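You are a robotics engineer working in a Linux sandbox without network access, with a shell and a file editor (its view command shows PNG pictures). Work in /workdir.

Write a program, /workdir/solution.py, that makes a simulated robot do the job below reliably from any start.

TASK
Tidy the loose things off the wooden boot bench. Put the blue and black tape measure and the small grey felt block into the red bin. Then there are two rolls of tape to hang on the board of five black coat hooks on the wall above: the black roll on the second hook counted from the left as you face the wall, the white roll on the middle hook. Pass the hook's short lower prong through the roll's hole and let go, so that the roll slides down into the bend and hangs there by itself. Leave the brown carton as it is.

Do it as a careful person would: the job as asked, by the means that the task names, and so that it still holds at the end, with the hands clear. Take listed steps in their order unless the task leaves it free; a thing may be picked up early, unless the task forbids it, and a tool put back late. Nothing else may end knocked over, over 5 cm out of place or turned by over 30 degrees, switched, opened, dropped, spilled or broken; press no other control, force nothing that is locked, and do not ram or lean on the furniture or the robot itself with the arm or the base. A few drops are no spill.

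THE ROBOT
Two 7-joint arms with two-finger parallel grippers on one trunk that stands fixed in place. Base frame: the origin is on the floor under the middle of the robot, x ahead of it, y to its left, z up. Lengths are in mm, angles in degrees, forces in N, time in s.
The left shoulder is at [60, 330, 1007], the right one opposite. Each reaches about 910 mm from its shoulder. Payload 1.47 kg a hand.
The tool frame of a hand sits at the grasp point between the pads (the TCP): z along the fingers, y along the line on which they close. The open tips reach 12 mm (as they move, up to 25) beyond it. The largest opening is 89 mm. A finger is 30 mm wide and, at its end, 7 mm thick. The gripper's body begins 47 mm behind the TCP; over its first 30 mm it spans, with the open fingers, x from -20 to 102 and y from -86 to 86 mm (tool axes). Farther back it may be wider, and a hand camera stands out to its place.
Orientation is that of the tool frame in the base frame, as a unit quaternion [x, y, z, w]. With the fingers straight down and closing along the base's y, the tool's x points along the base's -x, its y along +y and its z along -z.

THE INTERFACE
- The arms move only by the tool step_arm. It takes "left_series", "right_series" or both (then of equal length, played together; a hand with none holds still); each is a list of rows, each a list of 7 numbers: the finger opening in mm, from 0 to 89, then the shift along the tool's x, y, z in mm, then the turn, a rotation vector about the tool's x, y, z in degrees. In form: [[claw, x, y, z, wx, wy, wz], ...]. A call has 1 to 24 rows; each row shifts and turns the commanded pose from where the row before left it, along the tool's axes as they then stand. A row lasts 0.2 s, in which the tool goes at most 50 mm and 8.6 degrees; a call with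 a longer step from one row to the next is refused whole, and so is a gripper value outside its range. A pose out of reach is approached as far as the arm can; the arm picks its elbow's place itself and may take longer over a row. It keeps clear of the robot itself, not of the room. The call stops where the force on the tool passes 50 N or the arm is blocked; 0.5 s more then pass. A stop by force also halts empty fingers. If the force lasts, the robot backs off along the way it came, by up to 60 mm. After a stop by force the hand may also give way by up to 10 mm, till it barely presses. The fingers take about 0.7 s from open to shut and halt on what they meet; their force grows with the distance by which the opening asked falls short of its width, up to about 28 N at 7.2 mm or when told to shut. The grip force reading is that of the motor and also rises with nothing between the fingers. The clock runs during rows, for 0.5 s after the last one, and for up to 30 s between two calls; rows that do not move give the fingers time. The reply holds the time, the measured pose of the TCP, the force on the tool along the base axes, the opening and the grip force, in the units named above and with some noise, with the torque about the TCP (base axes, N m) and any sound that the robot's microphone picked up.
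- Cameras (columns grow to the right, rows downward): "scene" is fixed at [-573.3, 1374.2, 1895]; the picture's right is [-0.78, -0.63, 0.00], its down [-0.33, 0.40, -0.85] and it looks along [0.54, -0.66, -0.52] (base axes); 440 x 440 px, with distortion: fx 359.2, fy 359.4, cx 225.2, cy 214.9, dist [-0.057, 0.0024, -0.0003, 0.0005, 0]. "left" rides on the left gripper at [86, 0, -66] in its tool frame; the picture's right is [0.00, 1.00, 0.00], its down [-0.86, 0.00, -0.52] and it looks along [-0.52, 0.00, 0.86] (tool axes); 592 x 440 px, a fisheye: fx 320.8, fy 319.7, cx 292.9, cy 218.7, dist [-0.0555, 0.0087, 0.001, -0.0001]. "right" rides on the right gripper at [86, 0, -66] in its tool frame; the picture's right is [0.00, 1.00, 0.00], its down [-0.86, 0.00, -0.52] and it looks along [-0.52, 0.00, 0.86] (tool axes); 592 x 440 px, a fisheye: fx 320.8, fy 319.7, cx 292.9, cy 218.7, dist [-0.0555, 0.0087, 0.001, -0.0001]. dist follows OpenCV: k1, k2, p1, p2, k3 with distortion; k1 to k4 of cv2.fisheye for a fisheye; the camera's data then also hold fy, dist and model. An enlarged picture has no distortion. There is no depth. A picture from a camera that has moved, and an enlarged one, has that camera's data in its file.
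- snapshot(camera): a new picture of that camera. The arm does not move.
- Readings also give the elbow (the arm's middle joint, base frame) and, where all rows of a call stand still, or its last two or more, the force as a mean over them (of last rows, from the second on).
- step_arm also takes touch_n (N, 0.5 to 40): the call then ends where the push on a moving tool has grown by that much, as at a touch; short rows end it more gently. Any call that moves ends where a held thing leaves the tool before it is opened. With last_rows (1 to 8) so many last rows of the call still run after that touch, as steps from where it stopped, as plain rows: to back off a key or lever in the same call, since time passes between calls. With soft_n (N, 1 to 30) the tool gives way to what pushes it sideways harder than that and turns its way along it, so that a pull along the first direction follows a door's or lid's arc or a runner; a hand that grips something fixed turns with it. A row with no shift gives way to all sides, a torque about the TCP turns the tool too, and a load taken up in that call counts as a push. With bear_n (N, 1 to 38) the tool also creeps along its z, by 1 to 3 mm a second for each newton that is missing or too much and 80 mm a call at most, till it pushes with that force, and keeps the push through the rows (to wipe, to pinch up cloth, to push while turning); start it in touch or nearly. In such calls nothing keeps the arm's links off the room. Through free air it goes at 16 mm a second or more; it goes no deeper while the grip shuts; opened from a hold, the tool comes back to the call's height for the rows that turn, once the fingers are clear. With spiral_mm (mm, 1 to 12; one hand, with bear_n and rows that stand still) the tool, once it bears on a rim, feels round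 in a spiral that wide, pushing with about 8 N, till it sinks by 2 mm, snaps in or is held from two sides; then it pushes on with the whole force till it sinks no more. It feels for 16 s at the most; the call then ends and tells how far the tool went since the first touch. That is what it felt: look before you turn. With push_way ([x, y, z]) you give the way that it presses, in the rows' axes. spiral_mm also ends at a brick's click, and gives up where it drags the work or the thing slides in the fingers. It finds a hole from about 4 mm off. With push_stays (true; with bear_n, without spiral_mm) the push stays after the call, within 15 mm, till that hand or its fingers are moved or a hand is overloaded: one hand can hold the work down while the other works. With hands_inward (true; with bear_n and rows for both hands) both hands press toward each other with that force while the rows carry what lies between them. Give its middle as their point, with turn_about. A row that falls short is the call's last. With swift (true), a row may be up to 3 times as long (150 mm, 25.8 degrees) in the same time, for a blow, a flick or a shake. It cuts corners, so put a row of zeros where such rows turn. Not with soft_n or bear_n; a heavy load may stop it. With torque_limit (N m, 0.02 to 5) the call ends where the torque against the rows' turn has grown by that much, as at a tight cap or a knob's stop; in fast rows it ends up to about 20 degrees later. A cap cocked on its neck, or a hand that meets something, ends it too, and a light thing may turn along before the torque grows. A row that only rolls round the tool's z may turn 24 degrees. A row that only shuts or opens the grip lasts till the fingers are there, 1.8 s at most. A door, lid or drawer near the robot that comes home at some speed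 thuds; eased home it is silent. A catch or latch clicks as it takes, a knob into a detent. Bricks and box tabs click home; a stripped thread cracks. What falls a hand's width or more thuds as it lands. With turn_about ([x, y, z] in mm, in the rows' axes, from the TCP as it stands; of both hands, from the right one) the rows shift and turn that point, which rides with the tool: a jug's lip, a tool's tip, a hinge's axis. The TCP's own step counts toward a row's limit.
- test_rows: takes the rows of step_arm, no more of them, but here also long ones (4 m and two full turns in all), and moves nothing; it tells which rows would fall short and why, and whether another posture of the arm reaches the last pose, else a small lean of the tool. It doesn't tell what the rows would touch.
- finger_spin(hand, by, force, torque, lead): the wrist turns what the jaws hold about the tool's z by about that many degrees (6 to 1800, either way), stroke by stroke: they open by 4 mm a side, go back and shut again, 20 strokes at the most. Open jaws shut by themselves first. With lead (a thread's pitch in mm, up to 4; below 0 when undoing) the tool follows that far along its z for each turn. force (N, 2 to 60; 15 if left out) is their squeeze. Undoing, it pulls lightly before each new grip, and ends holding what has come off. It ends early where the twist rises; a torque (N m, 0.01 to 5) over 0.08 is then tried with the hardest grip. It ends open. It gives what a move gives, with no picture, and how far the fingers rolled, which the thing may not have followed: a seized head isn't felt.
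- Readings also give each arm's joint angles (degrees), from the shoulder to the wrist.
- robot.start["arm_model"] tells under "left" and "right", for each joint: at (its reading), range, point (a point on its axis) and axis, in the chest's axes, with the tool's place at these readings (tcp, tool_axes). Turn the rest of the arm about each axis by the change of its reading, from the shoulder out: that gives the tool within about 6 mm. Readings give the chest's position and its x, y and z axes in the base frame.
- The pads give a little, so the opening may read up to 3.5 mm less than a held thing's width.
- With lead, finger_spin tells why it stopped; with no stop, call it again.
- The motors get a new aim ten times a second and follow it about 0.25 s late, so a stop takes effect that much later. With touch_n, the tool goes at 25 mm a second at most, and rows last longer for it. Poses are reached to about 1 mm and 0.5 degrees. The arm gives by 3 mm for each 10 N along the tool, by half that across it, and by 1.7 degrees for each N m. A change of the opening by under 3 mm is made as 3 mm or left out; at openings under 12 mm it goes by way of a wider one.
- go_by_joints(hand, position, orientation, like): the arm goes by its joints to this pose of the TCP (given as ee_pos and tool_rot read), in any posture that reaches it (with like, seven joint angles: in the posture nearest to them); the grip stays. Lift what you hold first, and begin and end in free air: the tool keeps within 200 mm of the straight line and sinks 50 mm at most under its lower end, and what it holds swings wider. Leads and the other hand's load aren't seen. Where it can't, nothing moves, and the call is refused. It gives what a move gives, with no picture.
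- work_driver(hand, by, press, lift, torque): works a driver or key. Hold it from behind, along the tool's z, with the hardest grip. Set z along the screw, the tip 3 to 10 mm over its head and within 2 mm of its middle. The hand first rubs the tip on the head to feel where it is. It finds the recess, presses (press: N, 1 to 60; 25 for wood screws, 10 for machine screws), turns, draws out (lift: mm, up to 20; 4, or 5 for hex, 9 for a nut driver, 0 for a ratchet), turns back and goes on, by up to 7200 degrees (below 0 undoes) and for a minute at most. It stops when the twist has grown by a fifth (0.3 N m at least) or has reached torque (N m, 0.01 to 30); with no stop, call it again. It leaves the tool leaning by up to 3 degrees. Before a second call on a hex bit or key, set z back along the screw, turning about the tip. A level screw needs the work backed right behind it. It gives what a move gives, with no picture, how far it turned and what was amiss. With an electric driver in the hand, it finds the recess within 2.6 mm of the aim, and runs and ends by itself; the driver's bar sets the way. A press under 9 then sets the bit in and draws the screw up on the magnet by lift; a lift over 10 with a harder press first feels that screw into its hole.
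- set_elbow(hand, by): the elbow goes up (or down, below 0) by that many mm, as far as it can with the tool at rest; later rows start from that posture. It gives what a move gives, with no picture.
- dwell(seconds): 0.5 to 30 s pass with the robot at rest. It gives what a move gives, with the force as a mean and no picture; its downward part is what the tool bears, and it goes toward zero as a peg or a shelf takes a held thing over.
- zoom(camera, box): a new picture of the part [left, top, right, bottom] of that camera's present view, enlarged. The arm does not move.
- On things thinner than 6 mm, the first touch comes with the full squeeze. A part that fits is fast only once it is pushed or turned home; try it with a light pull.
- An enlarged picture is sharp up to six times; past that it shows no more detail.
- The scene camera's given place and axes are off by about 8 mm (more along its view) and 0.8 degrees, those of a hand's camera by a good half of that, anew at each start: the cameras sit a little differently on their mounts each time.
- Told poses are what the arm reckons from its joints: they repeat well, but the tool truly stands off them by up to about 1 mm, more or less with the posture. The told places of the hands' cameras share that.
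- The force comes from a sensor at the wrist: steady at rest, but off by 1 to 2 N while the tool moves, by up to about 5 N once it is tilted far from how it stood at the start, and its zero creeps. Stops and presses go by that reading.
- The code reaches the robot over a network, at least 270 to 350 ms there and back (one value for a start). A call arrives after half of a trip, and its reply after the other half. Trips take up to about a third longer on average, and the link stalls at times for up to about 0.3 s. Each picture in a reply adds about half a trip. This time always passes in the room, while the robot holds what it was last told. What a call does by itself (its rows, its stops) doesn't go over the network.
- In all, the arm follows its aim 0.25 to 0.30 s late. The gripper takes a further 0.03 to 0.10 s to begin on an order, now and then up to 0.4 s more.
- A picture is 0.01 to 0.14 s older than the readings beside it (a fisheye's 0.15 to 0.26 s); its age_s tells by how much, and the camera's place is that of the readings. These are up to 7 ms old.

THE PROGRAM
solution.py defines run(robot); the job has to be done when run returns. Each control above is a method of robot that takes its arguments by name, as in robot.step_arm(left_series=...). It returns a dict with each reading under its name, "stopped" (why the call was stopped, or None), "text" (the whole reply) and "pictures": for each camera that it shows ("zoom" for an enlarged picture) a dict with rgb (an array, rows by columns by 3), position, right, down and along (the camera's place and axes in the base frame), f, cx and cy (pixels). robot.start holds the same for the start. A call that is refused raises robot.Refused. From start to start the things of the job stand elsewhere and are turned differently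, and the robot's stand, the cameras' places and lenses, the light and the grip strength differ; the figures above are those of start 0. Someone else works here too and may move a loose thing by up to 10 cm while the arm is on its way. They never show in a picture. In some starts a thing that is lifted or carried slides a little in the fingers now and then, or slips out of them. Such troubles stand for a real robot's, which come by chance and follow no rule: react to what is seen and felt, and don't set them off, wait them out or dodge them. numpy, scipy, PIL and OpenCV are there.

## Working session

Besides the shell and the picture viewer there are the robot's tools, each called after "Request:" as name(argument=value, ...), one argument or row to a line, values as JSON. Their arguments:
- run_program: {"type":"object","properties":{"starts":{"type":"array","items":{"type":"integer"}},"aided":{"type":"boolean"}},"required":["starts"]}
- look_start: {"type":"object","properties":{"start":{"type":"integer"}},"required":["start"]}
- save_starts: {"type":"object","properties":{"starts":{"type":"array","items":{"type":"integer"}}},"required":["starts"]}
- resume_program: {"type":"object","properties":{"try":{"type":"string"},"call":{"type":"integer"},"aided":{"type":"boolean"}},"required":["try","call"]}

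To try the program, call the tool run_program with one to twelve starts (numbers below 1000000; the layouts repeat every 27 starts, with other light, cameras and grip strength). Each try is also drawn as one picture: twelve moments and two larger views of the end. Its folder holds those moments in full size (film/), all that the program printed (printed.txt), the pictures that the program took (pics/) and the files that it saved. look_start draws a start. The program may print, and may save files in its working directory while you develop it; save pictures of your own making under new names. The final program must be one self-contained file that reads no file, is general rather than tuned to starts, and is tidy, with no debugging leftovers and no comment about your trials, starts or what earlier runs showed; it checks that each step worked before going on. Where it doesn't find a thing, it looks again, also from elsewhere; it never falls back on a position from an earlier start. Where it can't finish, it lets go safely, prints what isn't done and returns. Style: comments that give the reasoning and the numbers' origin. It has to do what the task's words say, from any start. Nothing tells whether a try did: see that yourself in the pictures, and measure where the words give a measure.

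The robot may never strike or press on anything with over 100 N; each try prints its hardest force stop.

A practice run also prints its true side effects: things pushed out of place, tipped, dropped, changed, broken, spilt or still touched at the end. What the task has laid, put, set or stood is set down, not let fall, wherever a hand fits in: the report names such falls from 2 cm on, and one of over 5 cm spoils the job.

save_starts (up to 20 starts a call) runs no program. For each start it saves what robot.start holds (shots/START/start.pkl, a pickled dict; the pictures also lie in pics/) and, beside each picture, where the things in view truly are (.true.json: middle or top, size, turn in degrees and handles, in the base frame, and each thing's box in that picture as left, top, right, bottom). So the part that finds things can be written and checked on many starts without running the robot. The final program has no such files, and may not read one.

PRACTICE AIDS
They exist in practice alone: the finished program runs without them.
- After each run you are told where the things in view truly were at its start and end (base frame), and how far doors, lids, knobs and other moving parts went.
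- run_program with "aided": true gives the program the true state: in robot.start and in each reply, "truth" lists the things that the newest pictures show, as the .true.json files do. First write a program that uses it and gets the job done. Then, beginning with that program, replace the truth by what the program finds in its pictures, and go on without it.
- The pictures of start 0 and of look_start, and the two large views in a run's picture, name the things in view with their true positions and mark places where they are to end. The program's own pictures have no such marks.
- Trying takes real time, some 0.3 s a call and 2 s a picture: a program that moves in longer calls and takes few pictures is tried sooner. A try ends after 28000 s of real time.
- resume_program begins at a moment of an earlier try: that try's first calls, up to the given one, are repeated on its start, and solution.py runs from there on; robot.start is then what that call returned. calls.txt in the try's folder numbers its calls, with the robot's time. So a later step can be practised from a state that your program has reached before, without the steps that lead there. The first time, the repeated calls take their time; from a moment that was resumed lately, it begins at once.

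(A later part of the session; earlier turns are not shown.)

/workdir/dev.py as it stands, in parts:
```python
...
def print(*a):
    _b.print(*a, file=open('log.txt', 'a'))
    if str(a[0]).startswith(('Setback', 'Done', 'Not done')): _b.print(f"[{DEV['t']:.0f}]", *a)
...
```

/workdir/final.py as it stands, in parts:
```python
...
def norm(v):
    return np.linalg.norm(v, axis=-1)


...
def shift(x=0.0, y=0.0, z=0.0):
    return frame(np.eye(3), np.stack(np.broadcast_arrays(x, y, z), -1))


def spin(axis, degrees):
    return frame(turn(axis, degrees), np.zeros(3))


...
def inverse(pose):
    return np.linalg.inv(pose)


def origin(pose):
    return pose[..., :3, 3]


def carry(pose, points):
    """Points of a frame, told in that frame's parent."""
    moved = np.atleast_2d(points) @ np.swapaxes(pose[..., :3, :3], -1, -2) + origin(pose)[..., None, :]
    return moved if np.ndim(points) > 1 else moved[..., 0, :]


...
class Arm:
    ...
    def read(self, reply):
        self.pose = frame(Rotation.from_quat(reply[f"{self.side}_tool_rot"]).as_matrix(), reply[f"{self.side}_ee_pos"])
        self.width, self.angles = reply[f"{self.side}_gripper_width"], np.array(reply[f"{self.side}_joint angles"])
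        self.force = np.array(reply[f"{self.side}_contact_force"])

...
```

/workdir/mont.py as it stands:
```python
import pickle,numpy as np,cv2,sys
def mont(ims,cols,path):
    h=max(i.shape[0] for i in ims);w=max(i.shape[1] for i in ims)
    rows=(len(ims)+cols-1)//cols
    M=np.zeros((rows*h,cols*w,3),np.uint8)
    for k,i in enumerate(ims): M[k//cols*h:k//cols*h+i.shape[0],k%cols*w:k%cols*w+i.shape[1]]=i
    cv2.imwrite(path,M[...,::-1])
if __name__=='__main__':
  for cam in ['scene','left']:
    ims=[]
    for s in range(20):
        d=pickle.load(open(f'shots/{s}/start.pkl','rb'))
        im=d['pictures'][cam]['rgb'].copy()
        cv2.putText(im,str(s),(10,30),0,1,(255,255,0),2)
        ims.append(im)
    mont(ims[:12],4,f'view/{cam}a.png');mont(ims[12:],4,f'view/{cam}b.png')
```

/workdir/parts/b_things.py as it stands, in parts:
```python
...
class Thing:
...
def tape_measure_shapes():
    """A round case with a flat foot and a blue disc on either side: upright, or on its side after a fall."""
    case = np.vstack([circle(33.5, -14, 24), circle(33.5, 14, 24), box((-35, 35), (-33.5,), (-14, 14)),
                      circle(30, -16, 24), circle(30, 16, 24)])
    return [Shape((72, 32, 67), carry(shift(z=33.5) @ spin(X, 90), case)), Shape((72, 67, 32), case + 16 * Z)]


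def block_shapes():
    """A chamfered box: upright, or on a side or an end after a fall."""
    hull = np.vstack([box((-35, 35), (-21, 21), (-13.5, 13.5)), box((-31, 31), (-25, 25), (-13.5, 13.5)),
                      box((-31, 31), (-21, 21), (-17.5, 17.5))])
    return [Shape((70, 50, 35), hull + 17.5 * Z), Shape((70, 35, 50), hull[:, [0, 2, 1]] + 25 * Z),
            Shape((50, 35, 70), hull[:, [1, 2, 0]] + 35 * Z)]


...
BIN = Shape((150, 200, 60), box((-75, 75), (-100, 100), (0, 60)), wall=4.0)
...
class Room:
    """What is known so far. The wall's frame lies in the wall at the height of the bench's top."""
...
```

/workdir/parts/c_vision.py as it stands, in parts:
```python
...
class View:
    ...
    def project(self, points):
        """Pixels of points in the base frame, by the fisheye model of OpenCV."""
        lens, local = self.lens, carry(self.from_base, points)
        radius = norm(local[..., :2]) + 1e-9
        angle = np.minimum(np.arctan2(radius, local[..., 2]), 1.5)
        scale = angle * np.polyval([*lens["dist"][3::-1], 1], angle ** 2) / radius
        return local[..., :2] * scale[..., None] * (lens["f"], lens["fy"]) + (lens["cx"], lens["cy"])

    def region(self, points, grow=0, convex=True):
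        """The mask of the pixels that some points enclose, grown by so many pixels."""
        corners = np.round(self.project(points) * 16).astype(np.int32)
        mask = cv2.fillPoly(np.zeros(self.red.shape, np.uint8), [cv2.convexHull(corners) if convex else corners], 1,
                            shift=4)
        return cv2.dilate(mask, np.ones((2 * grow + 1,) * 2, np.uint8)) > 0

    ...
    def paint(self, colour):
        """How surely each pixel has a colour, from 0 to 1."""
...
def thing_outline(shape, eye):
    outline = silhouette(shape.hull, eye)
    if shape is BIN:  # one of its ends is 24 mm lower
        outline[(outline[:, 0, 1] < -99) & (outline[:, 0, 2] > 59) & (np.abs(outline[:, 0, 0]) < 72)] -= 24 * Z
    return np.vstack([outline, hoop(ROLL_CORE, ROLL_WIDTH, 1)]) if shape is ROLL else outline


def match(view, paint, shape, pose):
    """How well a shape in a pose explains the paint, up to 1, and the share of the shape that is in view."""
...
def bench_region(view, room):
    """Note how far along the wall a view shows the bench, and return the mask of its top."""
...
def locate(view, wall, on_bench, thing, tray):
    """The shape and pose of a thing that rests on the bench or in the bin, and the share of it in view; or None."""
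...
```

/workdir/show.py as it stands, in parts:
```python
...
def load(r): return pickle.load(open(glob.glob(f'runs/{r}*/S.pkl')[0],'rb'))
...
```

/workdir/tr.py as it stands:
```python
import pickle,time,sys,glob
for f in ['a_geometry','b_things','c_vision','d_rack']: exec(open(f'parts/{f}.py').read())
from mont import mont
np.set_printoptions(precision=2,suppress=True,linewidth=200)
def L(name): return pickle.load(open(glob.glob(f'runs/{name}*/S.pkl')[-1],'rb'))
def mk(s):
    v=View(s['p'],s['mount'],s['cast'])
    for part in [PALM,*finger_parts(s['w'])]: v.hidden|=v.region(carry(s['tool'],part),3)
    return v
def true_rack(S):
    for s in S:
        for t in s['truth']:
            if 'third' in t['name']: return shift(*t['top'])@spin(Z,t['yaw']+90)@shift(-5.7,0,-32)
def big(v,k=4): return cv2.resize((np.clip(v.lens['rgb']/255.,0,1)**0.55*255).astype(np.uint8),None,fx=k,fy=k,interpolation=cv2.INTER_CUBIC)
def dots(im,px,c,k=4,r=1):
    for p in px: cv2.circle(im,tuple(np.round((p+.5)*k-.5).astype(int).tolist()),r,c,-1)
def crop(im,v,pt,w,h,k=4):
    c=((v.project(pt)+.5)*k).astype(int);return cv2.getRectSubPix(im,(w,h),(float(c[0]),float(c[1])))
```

```bash
cd /workdir; cat > t8.py <<'E'
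exec(open('tr.py').read())
ims=[]
for r,k,nm in (('016_start0',11,'b'),('016_start0',12,'b'),('016_start0',15,'b'),('014_start0',7,'t'),('016_start16',2,'t'),('016_start22',17,'t')):
    s=L(r)[k];v=mk(s);im=big(v,1)
    tray=Thing("red bin","red",[BIN],BIN,s['known']['red bin'])
    th=Thing("felt block","grey",block_shapes()) if nm=='b' else Thing("tape measure","blue and black",tape_measure_shapes())
    ob=bench_region(v,Room([],s['wall']));t=[t for t in s['truth'] if t['name']==th.name][0]
    for sh in list(th.shapes):
        th.shapes=[sh];f=locate(v,s['wall'],ob,th,tray)
        if f: print(r,k,sh.size,origin(f[1])[:2]-t['centre'][:2],match(v,v.paint(th.colour),sh,f[1]),t['tilt'],t['foot_top_z']);dots(im,v.project(carry(f[1],thing_outline(sh,carry(inverse(f[1]),v.eye))[:,0])),(0,255,0),1)
    ims+=[im,np.dstack([(v.paint(th.colour)*255).astype(np.uint8)]*3)]
mont(ims,4,'view/a.png')
E
python t8.py
```

```text
016_start0 11 (70, 50, 35) [-0.9  17.16] (np.float32(0.57661885), 1) 90 [460.0, 530.0]
016_start0 11 (70, 35, 50) [9.44 0.74] (np.float32(0.68815833), 1) 90 [460.0, 530.0]
016_start0 11 (50, 35, 70) [1.48 2.04] (np.float32(0.843515), 1) 90 [460.0, 530.0]
016_start0 12 (70, 50, 35) [  6.26 -14.3 ] (np.float32(0.7198831), 1) 90 [460.0, 530.0]
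016_start0 12 (70, 35, 50) [ 3.13 -5.99] (np.float32(0.7374153), 1) 90 [460.0, 530.0]
016_start0 12 (50, 35, 70) [-0.25  0.05] (np.float32(0.82810193), 1) 90 [460.0, 530.0]
016_start0 15 (70, 50, 35) [ 18.37 -10.45] (np.float32(0.63623285), 1) 90 [464.0, 534.0]
016_start0 15 (70, 35, 50) [ 13.69 -13.18] (np.float32(0.60094553), 1) 90 [464.0, 534.0]
016_start0 15 (50, 35, 70) [ 2.29 -2.22] (np.float32(0.7175346), 1) 90 [464.0, 534.0]
014_start0 7 (72, 32, 67) [ 4.33 17.38] (np.float32(0.56375605), 1) 1 [464.0, 531.0]
016_start16 2 (72, 32, 67) [ 0.28 -8.8 ] (np.float32(0.53820527), 1) 1 [460.0, 527.0]
016_start16 2 (72, 67, 32) [13.78 -0.09] (np.float32(0.5622326), 1) 1 [460.0, 527.0]
016_start22 17 (72, 32, 67) [ 1.28 -2.29] (np.float32(0.83346444), 1) 1 [464.0, 531.0]
016_start22 17 (72, 67, 32) [2.43 2.62] (np.float32(0.6065659), 1) 1 [464.0, 531.0]
```

View /workdir/view/a.png

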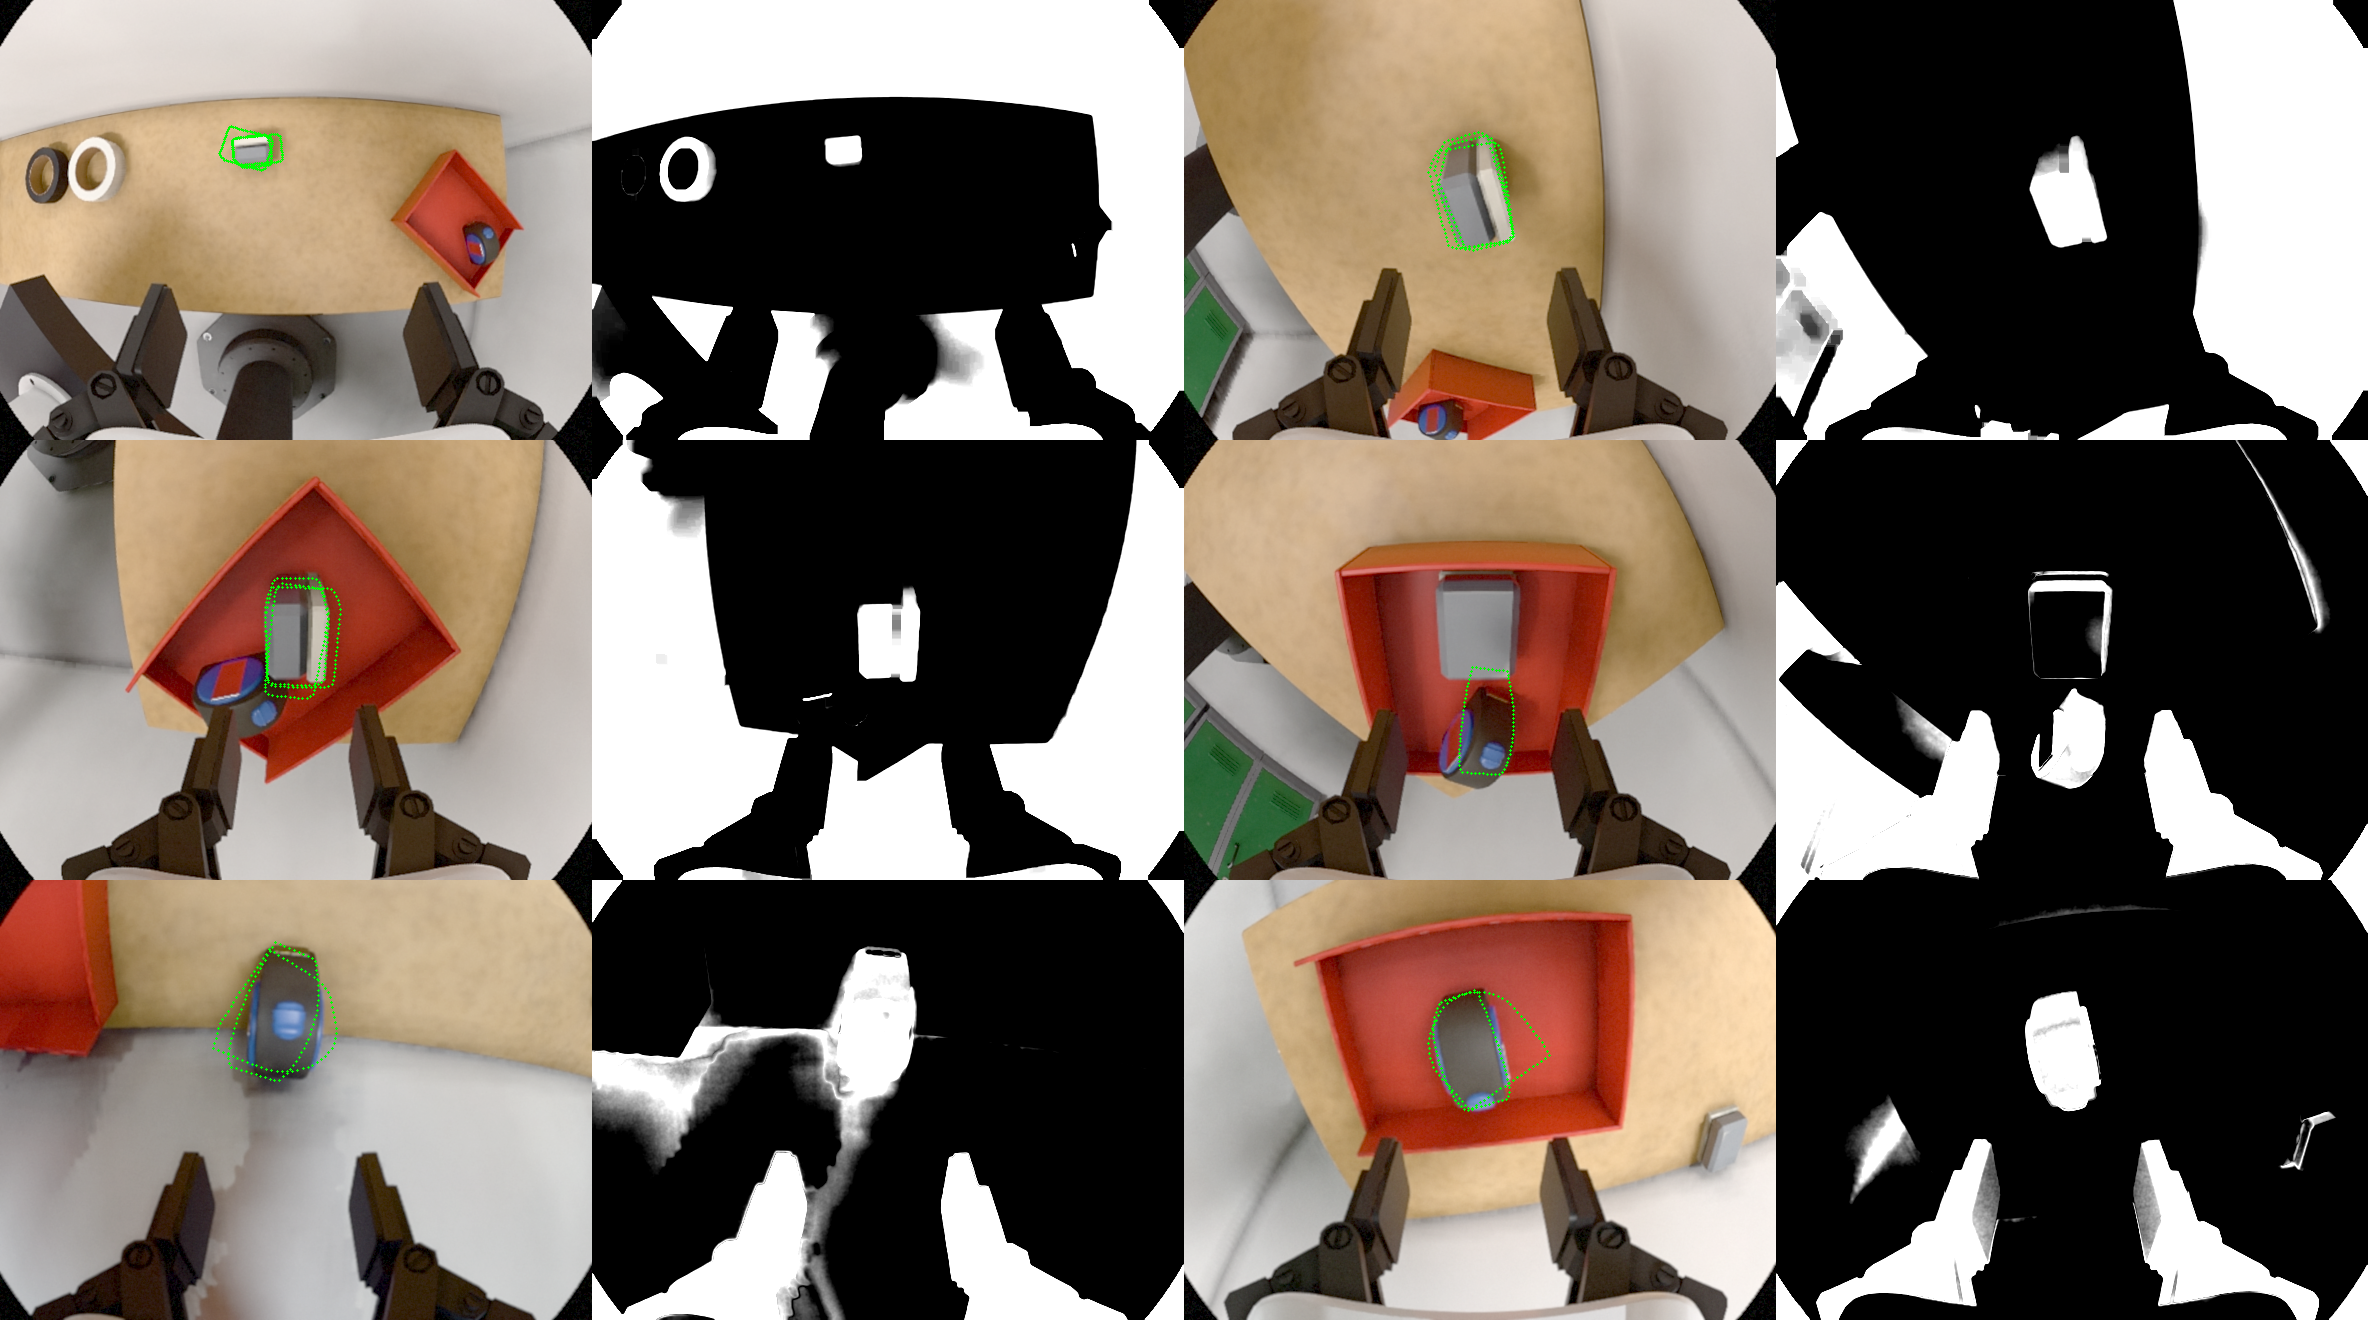

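```bash
cd /workdir; cat > t8.py <<'E'
exec(open('tr.py').read())
for f in sorted(glob.glob('runs/01[346]*/S.pkl')):
    S=pickle.load(open(f,'rb'));n=0
    for k,s in enumerate(S):
        t=[t for t in s['truth'] if t['name']=='tape measure']
        if not t or s['load'] or t[0]['tilt']>5: continue
        t=t[0];P=shift(*t['centre'][:2],t['foot_top_z'][0])@spin(Z,t['yaw'])
        if norm(origin(P)[:2]-origin(s['tool'])[:2])>40 and k>1: continue
        v=mk(s);m=v.region(carry(P,tape_measure_shapes()[0].hull*(0.8,0.7,0.9)))&~v.hidden&(v.warmth>-0.25)
        if m.sum()>30: print(f.split('/')[1],k,m.sum(),np.percentile(v.level[m],[10,50,75,90,97]));n+=1
        if n>3: break
s=L('016_start16')[2];v=mk(s);print(v.level[140:220:8,200:270:8])
E
python t8.py
```

```text
013_start0 0 210 [0.2  0.29 0.33 0.38 0.79]
013_start0 1 194 [0.13 0.31 0.38 0.42 0.44]
013_start0 2 3453 [0.19 0.28 0.34 0.4  0.43]
013_start1 0 221 [0.15 0.39 0.5  0.65 0.71]
013_start1 1 183 [0.18 0.34 0.39 0.43 0.49]
013_start1 2 3121 [0.19 0.28 0.34 0.36 0.38]
013_start1 4 3111 [0.17 0.3  0.38 0.42 0.45]
014_start0 0 210 [0.2  0.29 0.33 0.38 0.79]
014_start0 1 194 [0.13 0.31 0.38 0.42 0.44]
014_start0 2 3441 [0.19 0.28 0.34 0.4  0.43]
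014_start0 4 3471 [0.13 0.28 0.33 0.37 0.41]
014_start2 0 211 [0.14 0.29 0.49 0.69 0.72]
014_start2 1 218 [0.11 0.26 0.33 0.36 0.37]
014_start2 2 3260 [0.17 0.25 0.31 0.37 0.4 ]
014_start2 4 3228 [0.12 0.26 0.31 0.37 0.41]
014_start3 0 200 [0.16 0.35 0.62 0.73 0.8 ]
014_start3 1 213 [0.12 0.25 0.3  0.34 0.36]
014_start3 2 3760 [0.17 0.24 0.3  0.36 0.4 ]
014_start3 3 690 [0.18 0.27 0.31 0.34 0.37]
016_start0 0 210 [0.2  0.29 0.33 0.38 0.79]
016_start0 1 194 [0.13 0.31 0.38 0.42 0.44]
016_start0 2 3458 [0.2  0.28 0.34 0.4  0.43]
016_start0 5 3490 [0.13 0.28 0.32 0.37 0.4 ]
016_start11 0 232 [0.22 0.34 0.61 0.73 0.83]
016_start11 1 228 [0.11 0.28 0.34 0.39 0.42]
016_start11 2 3475 [0.18 0.33 0.38 0.43 0.46]
016_start11 5 3308 [0.04 0.29 0.34 0.4  0.43]
016_start12 0 174 [0.15 0.24 0.33 0.47 0.56]
016_start12 1 146 [0.1  0.26 0.43 0.67 0.79]
016_start12 2 4121 [0.12 0.18 0.22 0.49 1.  ]
016_start12 5 3214 [0.12 0.23 0.32 0.39 0.45]
016_start16 0 135 [0.12 0.17 0.3  0.4  0.47]
016_start16 1 172 [0.12 0.19 0.28 0.52 0.61]
016_start16 2 3203 [0.16 0.2  0.23 0.28 0.33]
016_start16 5 3426 [0.05 0.21 0.28 0.33 0.41]
016_start22 0 174 [0.15 0.29 0.5  0.64 0.69]
016_start22 1 168 [0.23 0.31 0.37 0.43 0.46]
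016_start22 2 2140 [0.09 0.11 0.13 0.14 0.15]
016_start22 3 2162 [0.07 0.11 0.12 0.14 0.15]
016_start3 0 200 [0.16 0.35 0.62 0.73 0.8 ]
016_start3 1 213 [0.12 0.25 0.3  0.34 0.36]
016_start3 2 3819 [0.17 0.25 0.31 0.36 0.41]
016_start3 5 3789 [0.07 0.27 0.33 0.4  0.46]
[[0.55 0.52 0.46 0.39 0.34 0.23 0.17 0.26 0.32]
 [0.41 0.42 0.35 0.35 0.26 0.17 0.32 0.27 0.31]
 [0.63 0.61 0.57 0.5  0.35 0.19 0.3  0.18 0.28]
 [0.69 0.66 0.65 0.61 0.44 0.27 0.24 0.18 0.24]
 [0.7  0.68 0.66 0.62 0.47 0.31 0.24 0.17 0.21]
 [0.7  0.69 0.68 0.66 0.51 0.36 0.23 0.14 0.18]
 [0.68 0.66 0.63 0.62 0.46 0.35 0.23 0.1  0.16]
 [0.69 0.65 0.63 0.63 0.48 0.34 0.27 0.19 0.08]
 [0.71 0.66 0.65 0.65 0.59 0.5  0.25 0.2  0.12]
 [0.71 0.68 0.67 0.66 0.62 0.59 0.28 0.26 0.26]]
```

```bash
cd /workdir && ls && wc -l parts/* && cat build.sh && cat parts/a_geometry.py parts/b_things.py
```

```text
base.py
build.sh
cam.py
cols.py
dev.py
ed.py
fcal.py
final.py
hb.py
kin.py
linkage_old.py
m2.py
mont.py
parts
pics
runs
shots
show.py
solution.py
start0
t.py
t2.py
t3.py
t4.py
t5.py
t6.py
t7.py
t8.py
tab.py
tc.py
tr.py
tv.py
view
x_meas.py
x_plan.py
  158 parts/a_geometry.py
  114 parts/b_things.py
  275 parts/c_vision.py
  112 parts/d_rack.py
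   93 parts/e0_chain.py
  247 parts/e_motion.py
  416 parts/f_job.py
 1415 total
#!/bin/bash
cd /workdir; cat parts/*.py > final.py
if [ "$1" = final ]; then cp final.py solution.py; else cat final.py dev.py $1 > solution.py; fi
python -c "import ast;ast.parse(open('solution.py').read())" && wc -l final.py
"""Tidy the boot bench: tape measure and felt block into the red bin, two rolls of tape onto their hooks.

Everything is found in the pictures of the two hand cameras, by fitting outlines of the known shapes.
Grasps and ways are chosen by testing a model of the hand against what has been found.
Lengths are in mm, angles in degrees, forces in N. A pose is a 4 x 4 matrix in the base frame.
"""
import itertools
from dataclasses import dataclass, field

import cv2
import numpy as np
from scipy.ndimage import gaussian_filter1d, map_coordinates
from scipy.spatial.transform import Rotation


class Setback(Exception):
    """A step did not work. The message says what was seen or felt."""


class Slip(Setback):
    """What the hand held has left the fingers."""


# ---------------------------------------------------------------------------------------------- geometry
# Most of these helpers also take stacks of their arguments.

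X, Y, Z = np.eye(3)
DOWN = np.diag([1.0, -1.0, -1.0, 1.0])  # a tool with the fingers straight down and the camera toward +x


def dot(a, b):
    return (a * b).sum(-1)


def norm(v):
    return np.linalg.norm(v, axis=-1)


def unit(v):
    return v / (norm(v)[..., None] + 1e-12)


def ramp(value, zero, one):
    """A soft threshold: 0 at `zero`, 1 at `one`."""
    return np.clip((value - zero) / (one - zero), 0, 1)


def turn(axis, degrees):
    """The 3 x 3 rotation about a unit axis."""
    k = np.cross(np.eye(3), axis)
    angle = np.radians(np.asarray(degrees, float))[..., None, None]
    return np.eye(3) + np.sin(angle) * k + (1 - np.cos(angle)) * (k @ k)


def frame(axes, origin):
    pose = np.zeros(np.broadcast_shapes(np.shape(axes)[:-2], np.shape(origin)[:-1]) + (4, 4))
    pose[..., :3, :3], pose[..., :3, 3], pose[..., 3, 3] = axes, origin, 1
    return pose


def shift(x=0.0, y=0.0, z=0.0):
    return frame(np.eye(3), np.stack(np.broadcast_arrays(x, y, z), -1))


def spin(axis, degrees):
    return frame(turn(axis, degrees), np.zeros(3))


def twist(step):
    """The pose for three shifts and a rotation vector."""
    step = np.asarray(step, float)
    return frame(Rotation.from_rotvec(step[..., 3:], degrees=True).as_matrix(), step[..., :3])


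def step_between(start, goal):
    """The shifts and the rotation vector, in the axes of `start`, that lead to `goal`."""
    change = inverse(start) @ goal
    return np.r_[origin(change), Rotation.from_matrix(change[:3, :3]).as_rotvec(degrees=True)]


def angle_between(a, b):
    return np.degrees(np.arccos(np.clip((dot(a[..., :3, :3], b[..., :3, :3]).sum(-1) - 1) / 2, -1, 1)))


def inverse(pose):
    return np.linalg.inv(pose)


def origin(pose):
    return pose[..., :3, 3]


def carry(pose, points):
    """Points of a frame, told in that frame's parent."""
    moved = np.atleast_2d(points) @ np.swapaxes(pose[..., :3, :3], -1, -2) + origin(pose)[..., None, :]
    return moved if np.ndim(points) > 1 else moved[..., 0, :]


def glide(start, goal, mm, degrees):
    """Poses from `start` (left out) straight to `goal`, at most so far apart."""
    step = step_between(start, goal)
    count = int(np.ceil(max(norm(step[:3]) / mm, norm(step[3:]) / degrees, 1)))
    return start @ twist(np.arange(1, count + 1)[:, None] / count * step)


def grid(*axes):
    """All combinations of the given values, one flat array for each axis."""
    return [values.ravel() for values in np.meshgrid(*axes, indexing="ij")]


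def box(xs, ys, zs):
    return np.array(list(itertools.product(xs, ys, zs)), float)


def circle(radius, z, count=48):
    angle = np.linspace(0, 2 * np.pi, count, endpoint=False)
    return np.c_[radius * np.cos(angle), radius * np.sin(angle), np.full(count, z)]


def wire(corners, spacing):
    """Points along the twelve edges of a six-sided solid whose corners are ordered as in `box`."""
    edges = [(corners[i], corners[i | bit]) for i in range(8) for bit in (1, 2, 4) if not i & bit]
    return np.unique(np.vstack([np.linspace(a, b, 2 + int(norm(b - a) / spacing)) for a, b in edges]), axis=0)


# ---------------------------------------------------------------------------------------------- the hand
# Sizes in the tool frame. They agree with the robot's description; the rest is measured on the gripper.

WIDE_OPEN = 89.0


def tip_reach(opening):
    """How far the tips stand beyond the TCP: the fingers swing on 50 mm links, furthest out at 20 mm open."""
    return np.sqrt(50 ** 2 - (opening / 2 - 10) ** 2) - 25


def finger_parts(opening):
    """Point sets of the tip, the finger and the two links on either side."""
    pad, tip = opening / 2, tip_reach(opening)
    elbow_y, elbow_z = 54 + 0.36 * opening, -35 - 0.35 * opening
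    sections = [((pad, tip - 45), (pad + 15, tip - 45), (elbow_y - 25, elbow_z - 5), (elbow_y, elbow_z)),
                ((elbow_y - 25, elbow_z - 5), (elbow_y, elbow_z), (45, elbow_z - 25), (54, elbow_z - 25))]
    parts = [wire(box((-16, 16), (pad, pad + 7), (tip - 10, tip)), 7),
             wire(box((-16, 16), (pad, pad + 15), (tip - 45, tip - 10)), 9),
             *(wire(np.array([(x, y, z) for x in (-15, 15) for y, z in section]), 12) for section in sections)]
    return [part * (1, side, 1) for part in parts for side in (-1, 1)]


PALM = wire(box((-25, 25), (-52, 52), (-47, -75)), 14)
HAND_BACK = np.vstack([wire(box((-38, 38), (-52, 52), (-110, -150)), 25),
                       wire(box((-58, -38), (-20, 20), (-83, -120)), 25),    # the small box opposite the camera
                       wire(box((78, 112), (-14, 14), (-61, -98)), 14),      # the camera
                       np.linspace((78, 0, -98), (38, 0, -127), 4),          # its stalk
                       circle(45, -180, 12), circle(55, -230, 12), circle(55, -290, 12)])  # the wrist


def hand_points(*openings):
    return np.vstack([PALM, HAND_BACK, *(part for opening in openings for part in finger_parts(opening))])


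# ---------------------------------------------------------------------------------------------- the things
# Only sizes are given here, as measured on the furniture and the things. Every place is found in pictures.

BENCH_TOP, BENCH_DEPTH, BENCH_GAP = 460.0, 360.0, 5.0  # the gap lies between the bench and the wall
BIN_FLOOR = 4.0
ROLL_OUT, ROLL_IN, ROLL_WIDTH = 56.0, 38.0, 40.0
ROLL_CORE = 39.2  # the brown core reaches this radius


@dataclass
class Shape:
    """One way in which a thing can rest. The origin is the middle of its underside."""
    size: tuple
    hull: np.ndarray     # points around the part that has the thing's colour
    corner: float = 0.0  # radius of the footprint's corners
    wall: float = 0.0    # thickness of the walls, where a hand may go in between them

    def corners(self):
        return box((-0.5, 0.5), (-0.5, 0.5), (0, 1)) * self.size

    def points(self):
        return self.hull if self.corner else wire(self.corners(), 12)


@dataclass(eq=False)
class Thing:
    name: str
    colour: str
    shapes: list
    shape: Shape = None
    pose: np.ndarray = None
    seen_from: float = np.inf      # how far off the camera was that gave the pose
    last_place: np.ndarray = None  # where a search for it begins

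    def distance(self, points):
        """Signed distance of points from the thing, taken as a prism that goes on downward."""
        shape, local = self.shape, carry(inverse(self.pose), points)
        over = np.abs(local[..., :2]) - np.array(shape.size[:2]) / 2 + shape.corner
        aside = norm(np.maximum(over, 0)) + np.minimum(over.max(-1), 0) - shape.corner
        if shape.wall:
            aside = np.abs(aside + shape.wall / 2) - shape.wall / 2
        above = local[..., 2] - shape.size[2]
        return np.where((aside > 0) & (above > 0), np.hypot(aside, above), np.maximum(aside, above))

    def covers(self, point):
        return (np.abs(carry(inverse(self.pose), point)[:2]) < np.array(self.shape.size[:2]) / 2).all()


def tape_measure_shapes():
    """A round case with a flat foot and a blue disc on either side: upright, or on its side after a fall."""
    case = np.vstack([circle(33.5, -14, 24), circle(33.5, 14, 24), box((-35, 35), (-33.5,), (-14, 14)),
                      circle(30, -16, 24), circle(30, 16, 24)])
    return [Shape((72, 32, 67), carry(shift(z=33.5) @ spin(X, 90), case)), Shape((72, 67, 32), case + 16 * Z)]


def block_shapes():
    """A chamfered box: upright, or on a side or an end after a fall."""
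    hull = np.vstack([box((-35, 35), (-21, 21), (-13.5, 13.5)), box((-31, 31), (-25, 25), (-13.5, 13.5)),
                      box((-31, 31), (-21, 21), (-17.5, 17.5))])
    return [Shape((70, 50, 35), hull + 17.5 * Z), Shape((70, 35, 50), hull[:, [0, 2, 1]] + 25 * Z),
            Shape((50, 35, 70), hull[:, [1, 2, 0]] + 35 * Z)]


ROLL = Shape((2 * ROLL_OUT, 2 * ROLL_OUT, ROLL_WIDTH), np.vstack([circle(ROLL_OUT, 0), circle(ROLL_OUT, ROLL_WIDTH)]),
             corner=ROLL_OUT)
BIN = Shape((150, 200, 60), box((-75, 75), (-100, 100), (0, 60)), wall=4.0)
CARTON = Shape((290, 230, 200), box((-145, 145), (-115, 115), (200,)))  # its sides look like the bench

# The rack's frame has the axes of the wall (x toward it, y to the left) and its origin at the tip of the middle
# hook's lower prong. The prongs are round rods; their centre lines are given as (x, z).
HOOK_PITCH, ROD = 140.0, 3.5
PRONGS = ([(38.7, -13.9), (22.2, -22.2), (14.5, -22.4), (3.9, -17.5), (-0.5, 2.4)],
          [(37.5, 27.2), (22.1, 23.5), (12.2, 23.8), (4.2, 29.0), (-23.9, 63.3)])
PLATE = np.array([(40.0, -10.6, -17.3), (41.0, 10.6, 38.0)])   # its lowest and highest corner
BOARD = np.array([(41.0, -345.0, -33.0), (61.0, 345.0, 62.0)])


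def hook_pose(rack, number):
    """The frame of a hook, counted from 1 at the left."""
    return rack @ shift(y=(3 - number) * HOOK_PITCH)


STRIPS = np.arange(-1500, 1500, 10.0)  # places along the wall


@dataclass
class Room:
    """What is known so far. The wall's frame lies in the wall at the height of the bench's top."""
    things: list
    wall: np.ndarray = None
    rack: np.ndarray = None
    strips: np.ndarray = field(default_factory=lambda: 0 * STRIPS)  # 1 where the bench was seen, -1 where it is not

    def bench_ends(self):
        return STRIPS[self.strips > 0][[0, -1]]

    def clearance(self, points, ignore=None, bench=None):
        """The least distance from the walls, the bench and the things, for each stack of points.

        Work on the bench has to come close to it: with `bench`, it counts only where a point is lower than that.
        """
        x, y, z = np.moveaxis(carry(inverse(self.wall), points), -1, 0)
        # Higher than 750 mm over the bench, 100 mm more are kept free for the hooks and what hangs on them.
        room = np.minimum(-x - 100 * (z > 750), z if bench is None else np.where(z < bench, -1, np.inf))
        # The room's corner is 250 mm past one end of the bench, so nothing goes over 200 mm past a seen end.
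        (low, high), bare = self.bench_ends(), STRIPS[self.strips < 0]
        room = np.minimum(room, 200 + y - max(bare[bare < low], default=-np.inf))
        room = np.minimum(room, 200 - y + min(bare[bare > high], default=np.inf))
        for thing in self.things:
            if thing is not ignore and thing.pose is not None:
                room = np.minimum(room, thing.distance(points))
        return room.min(-1)
```

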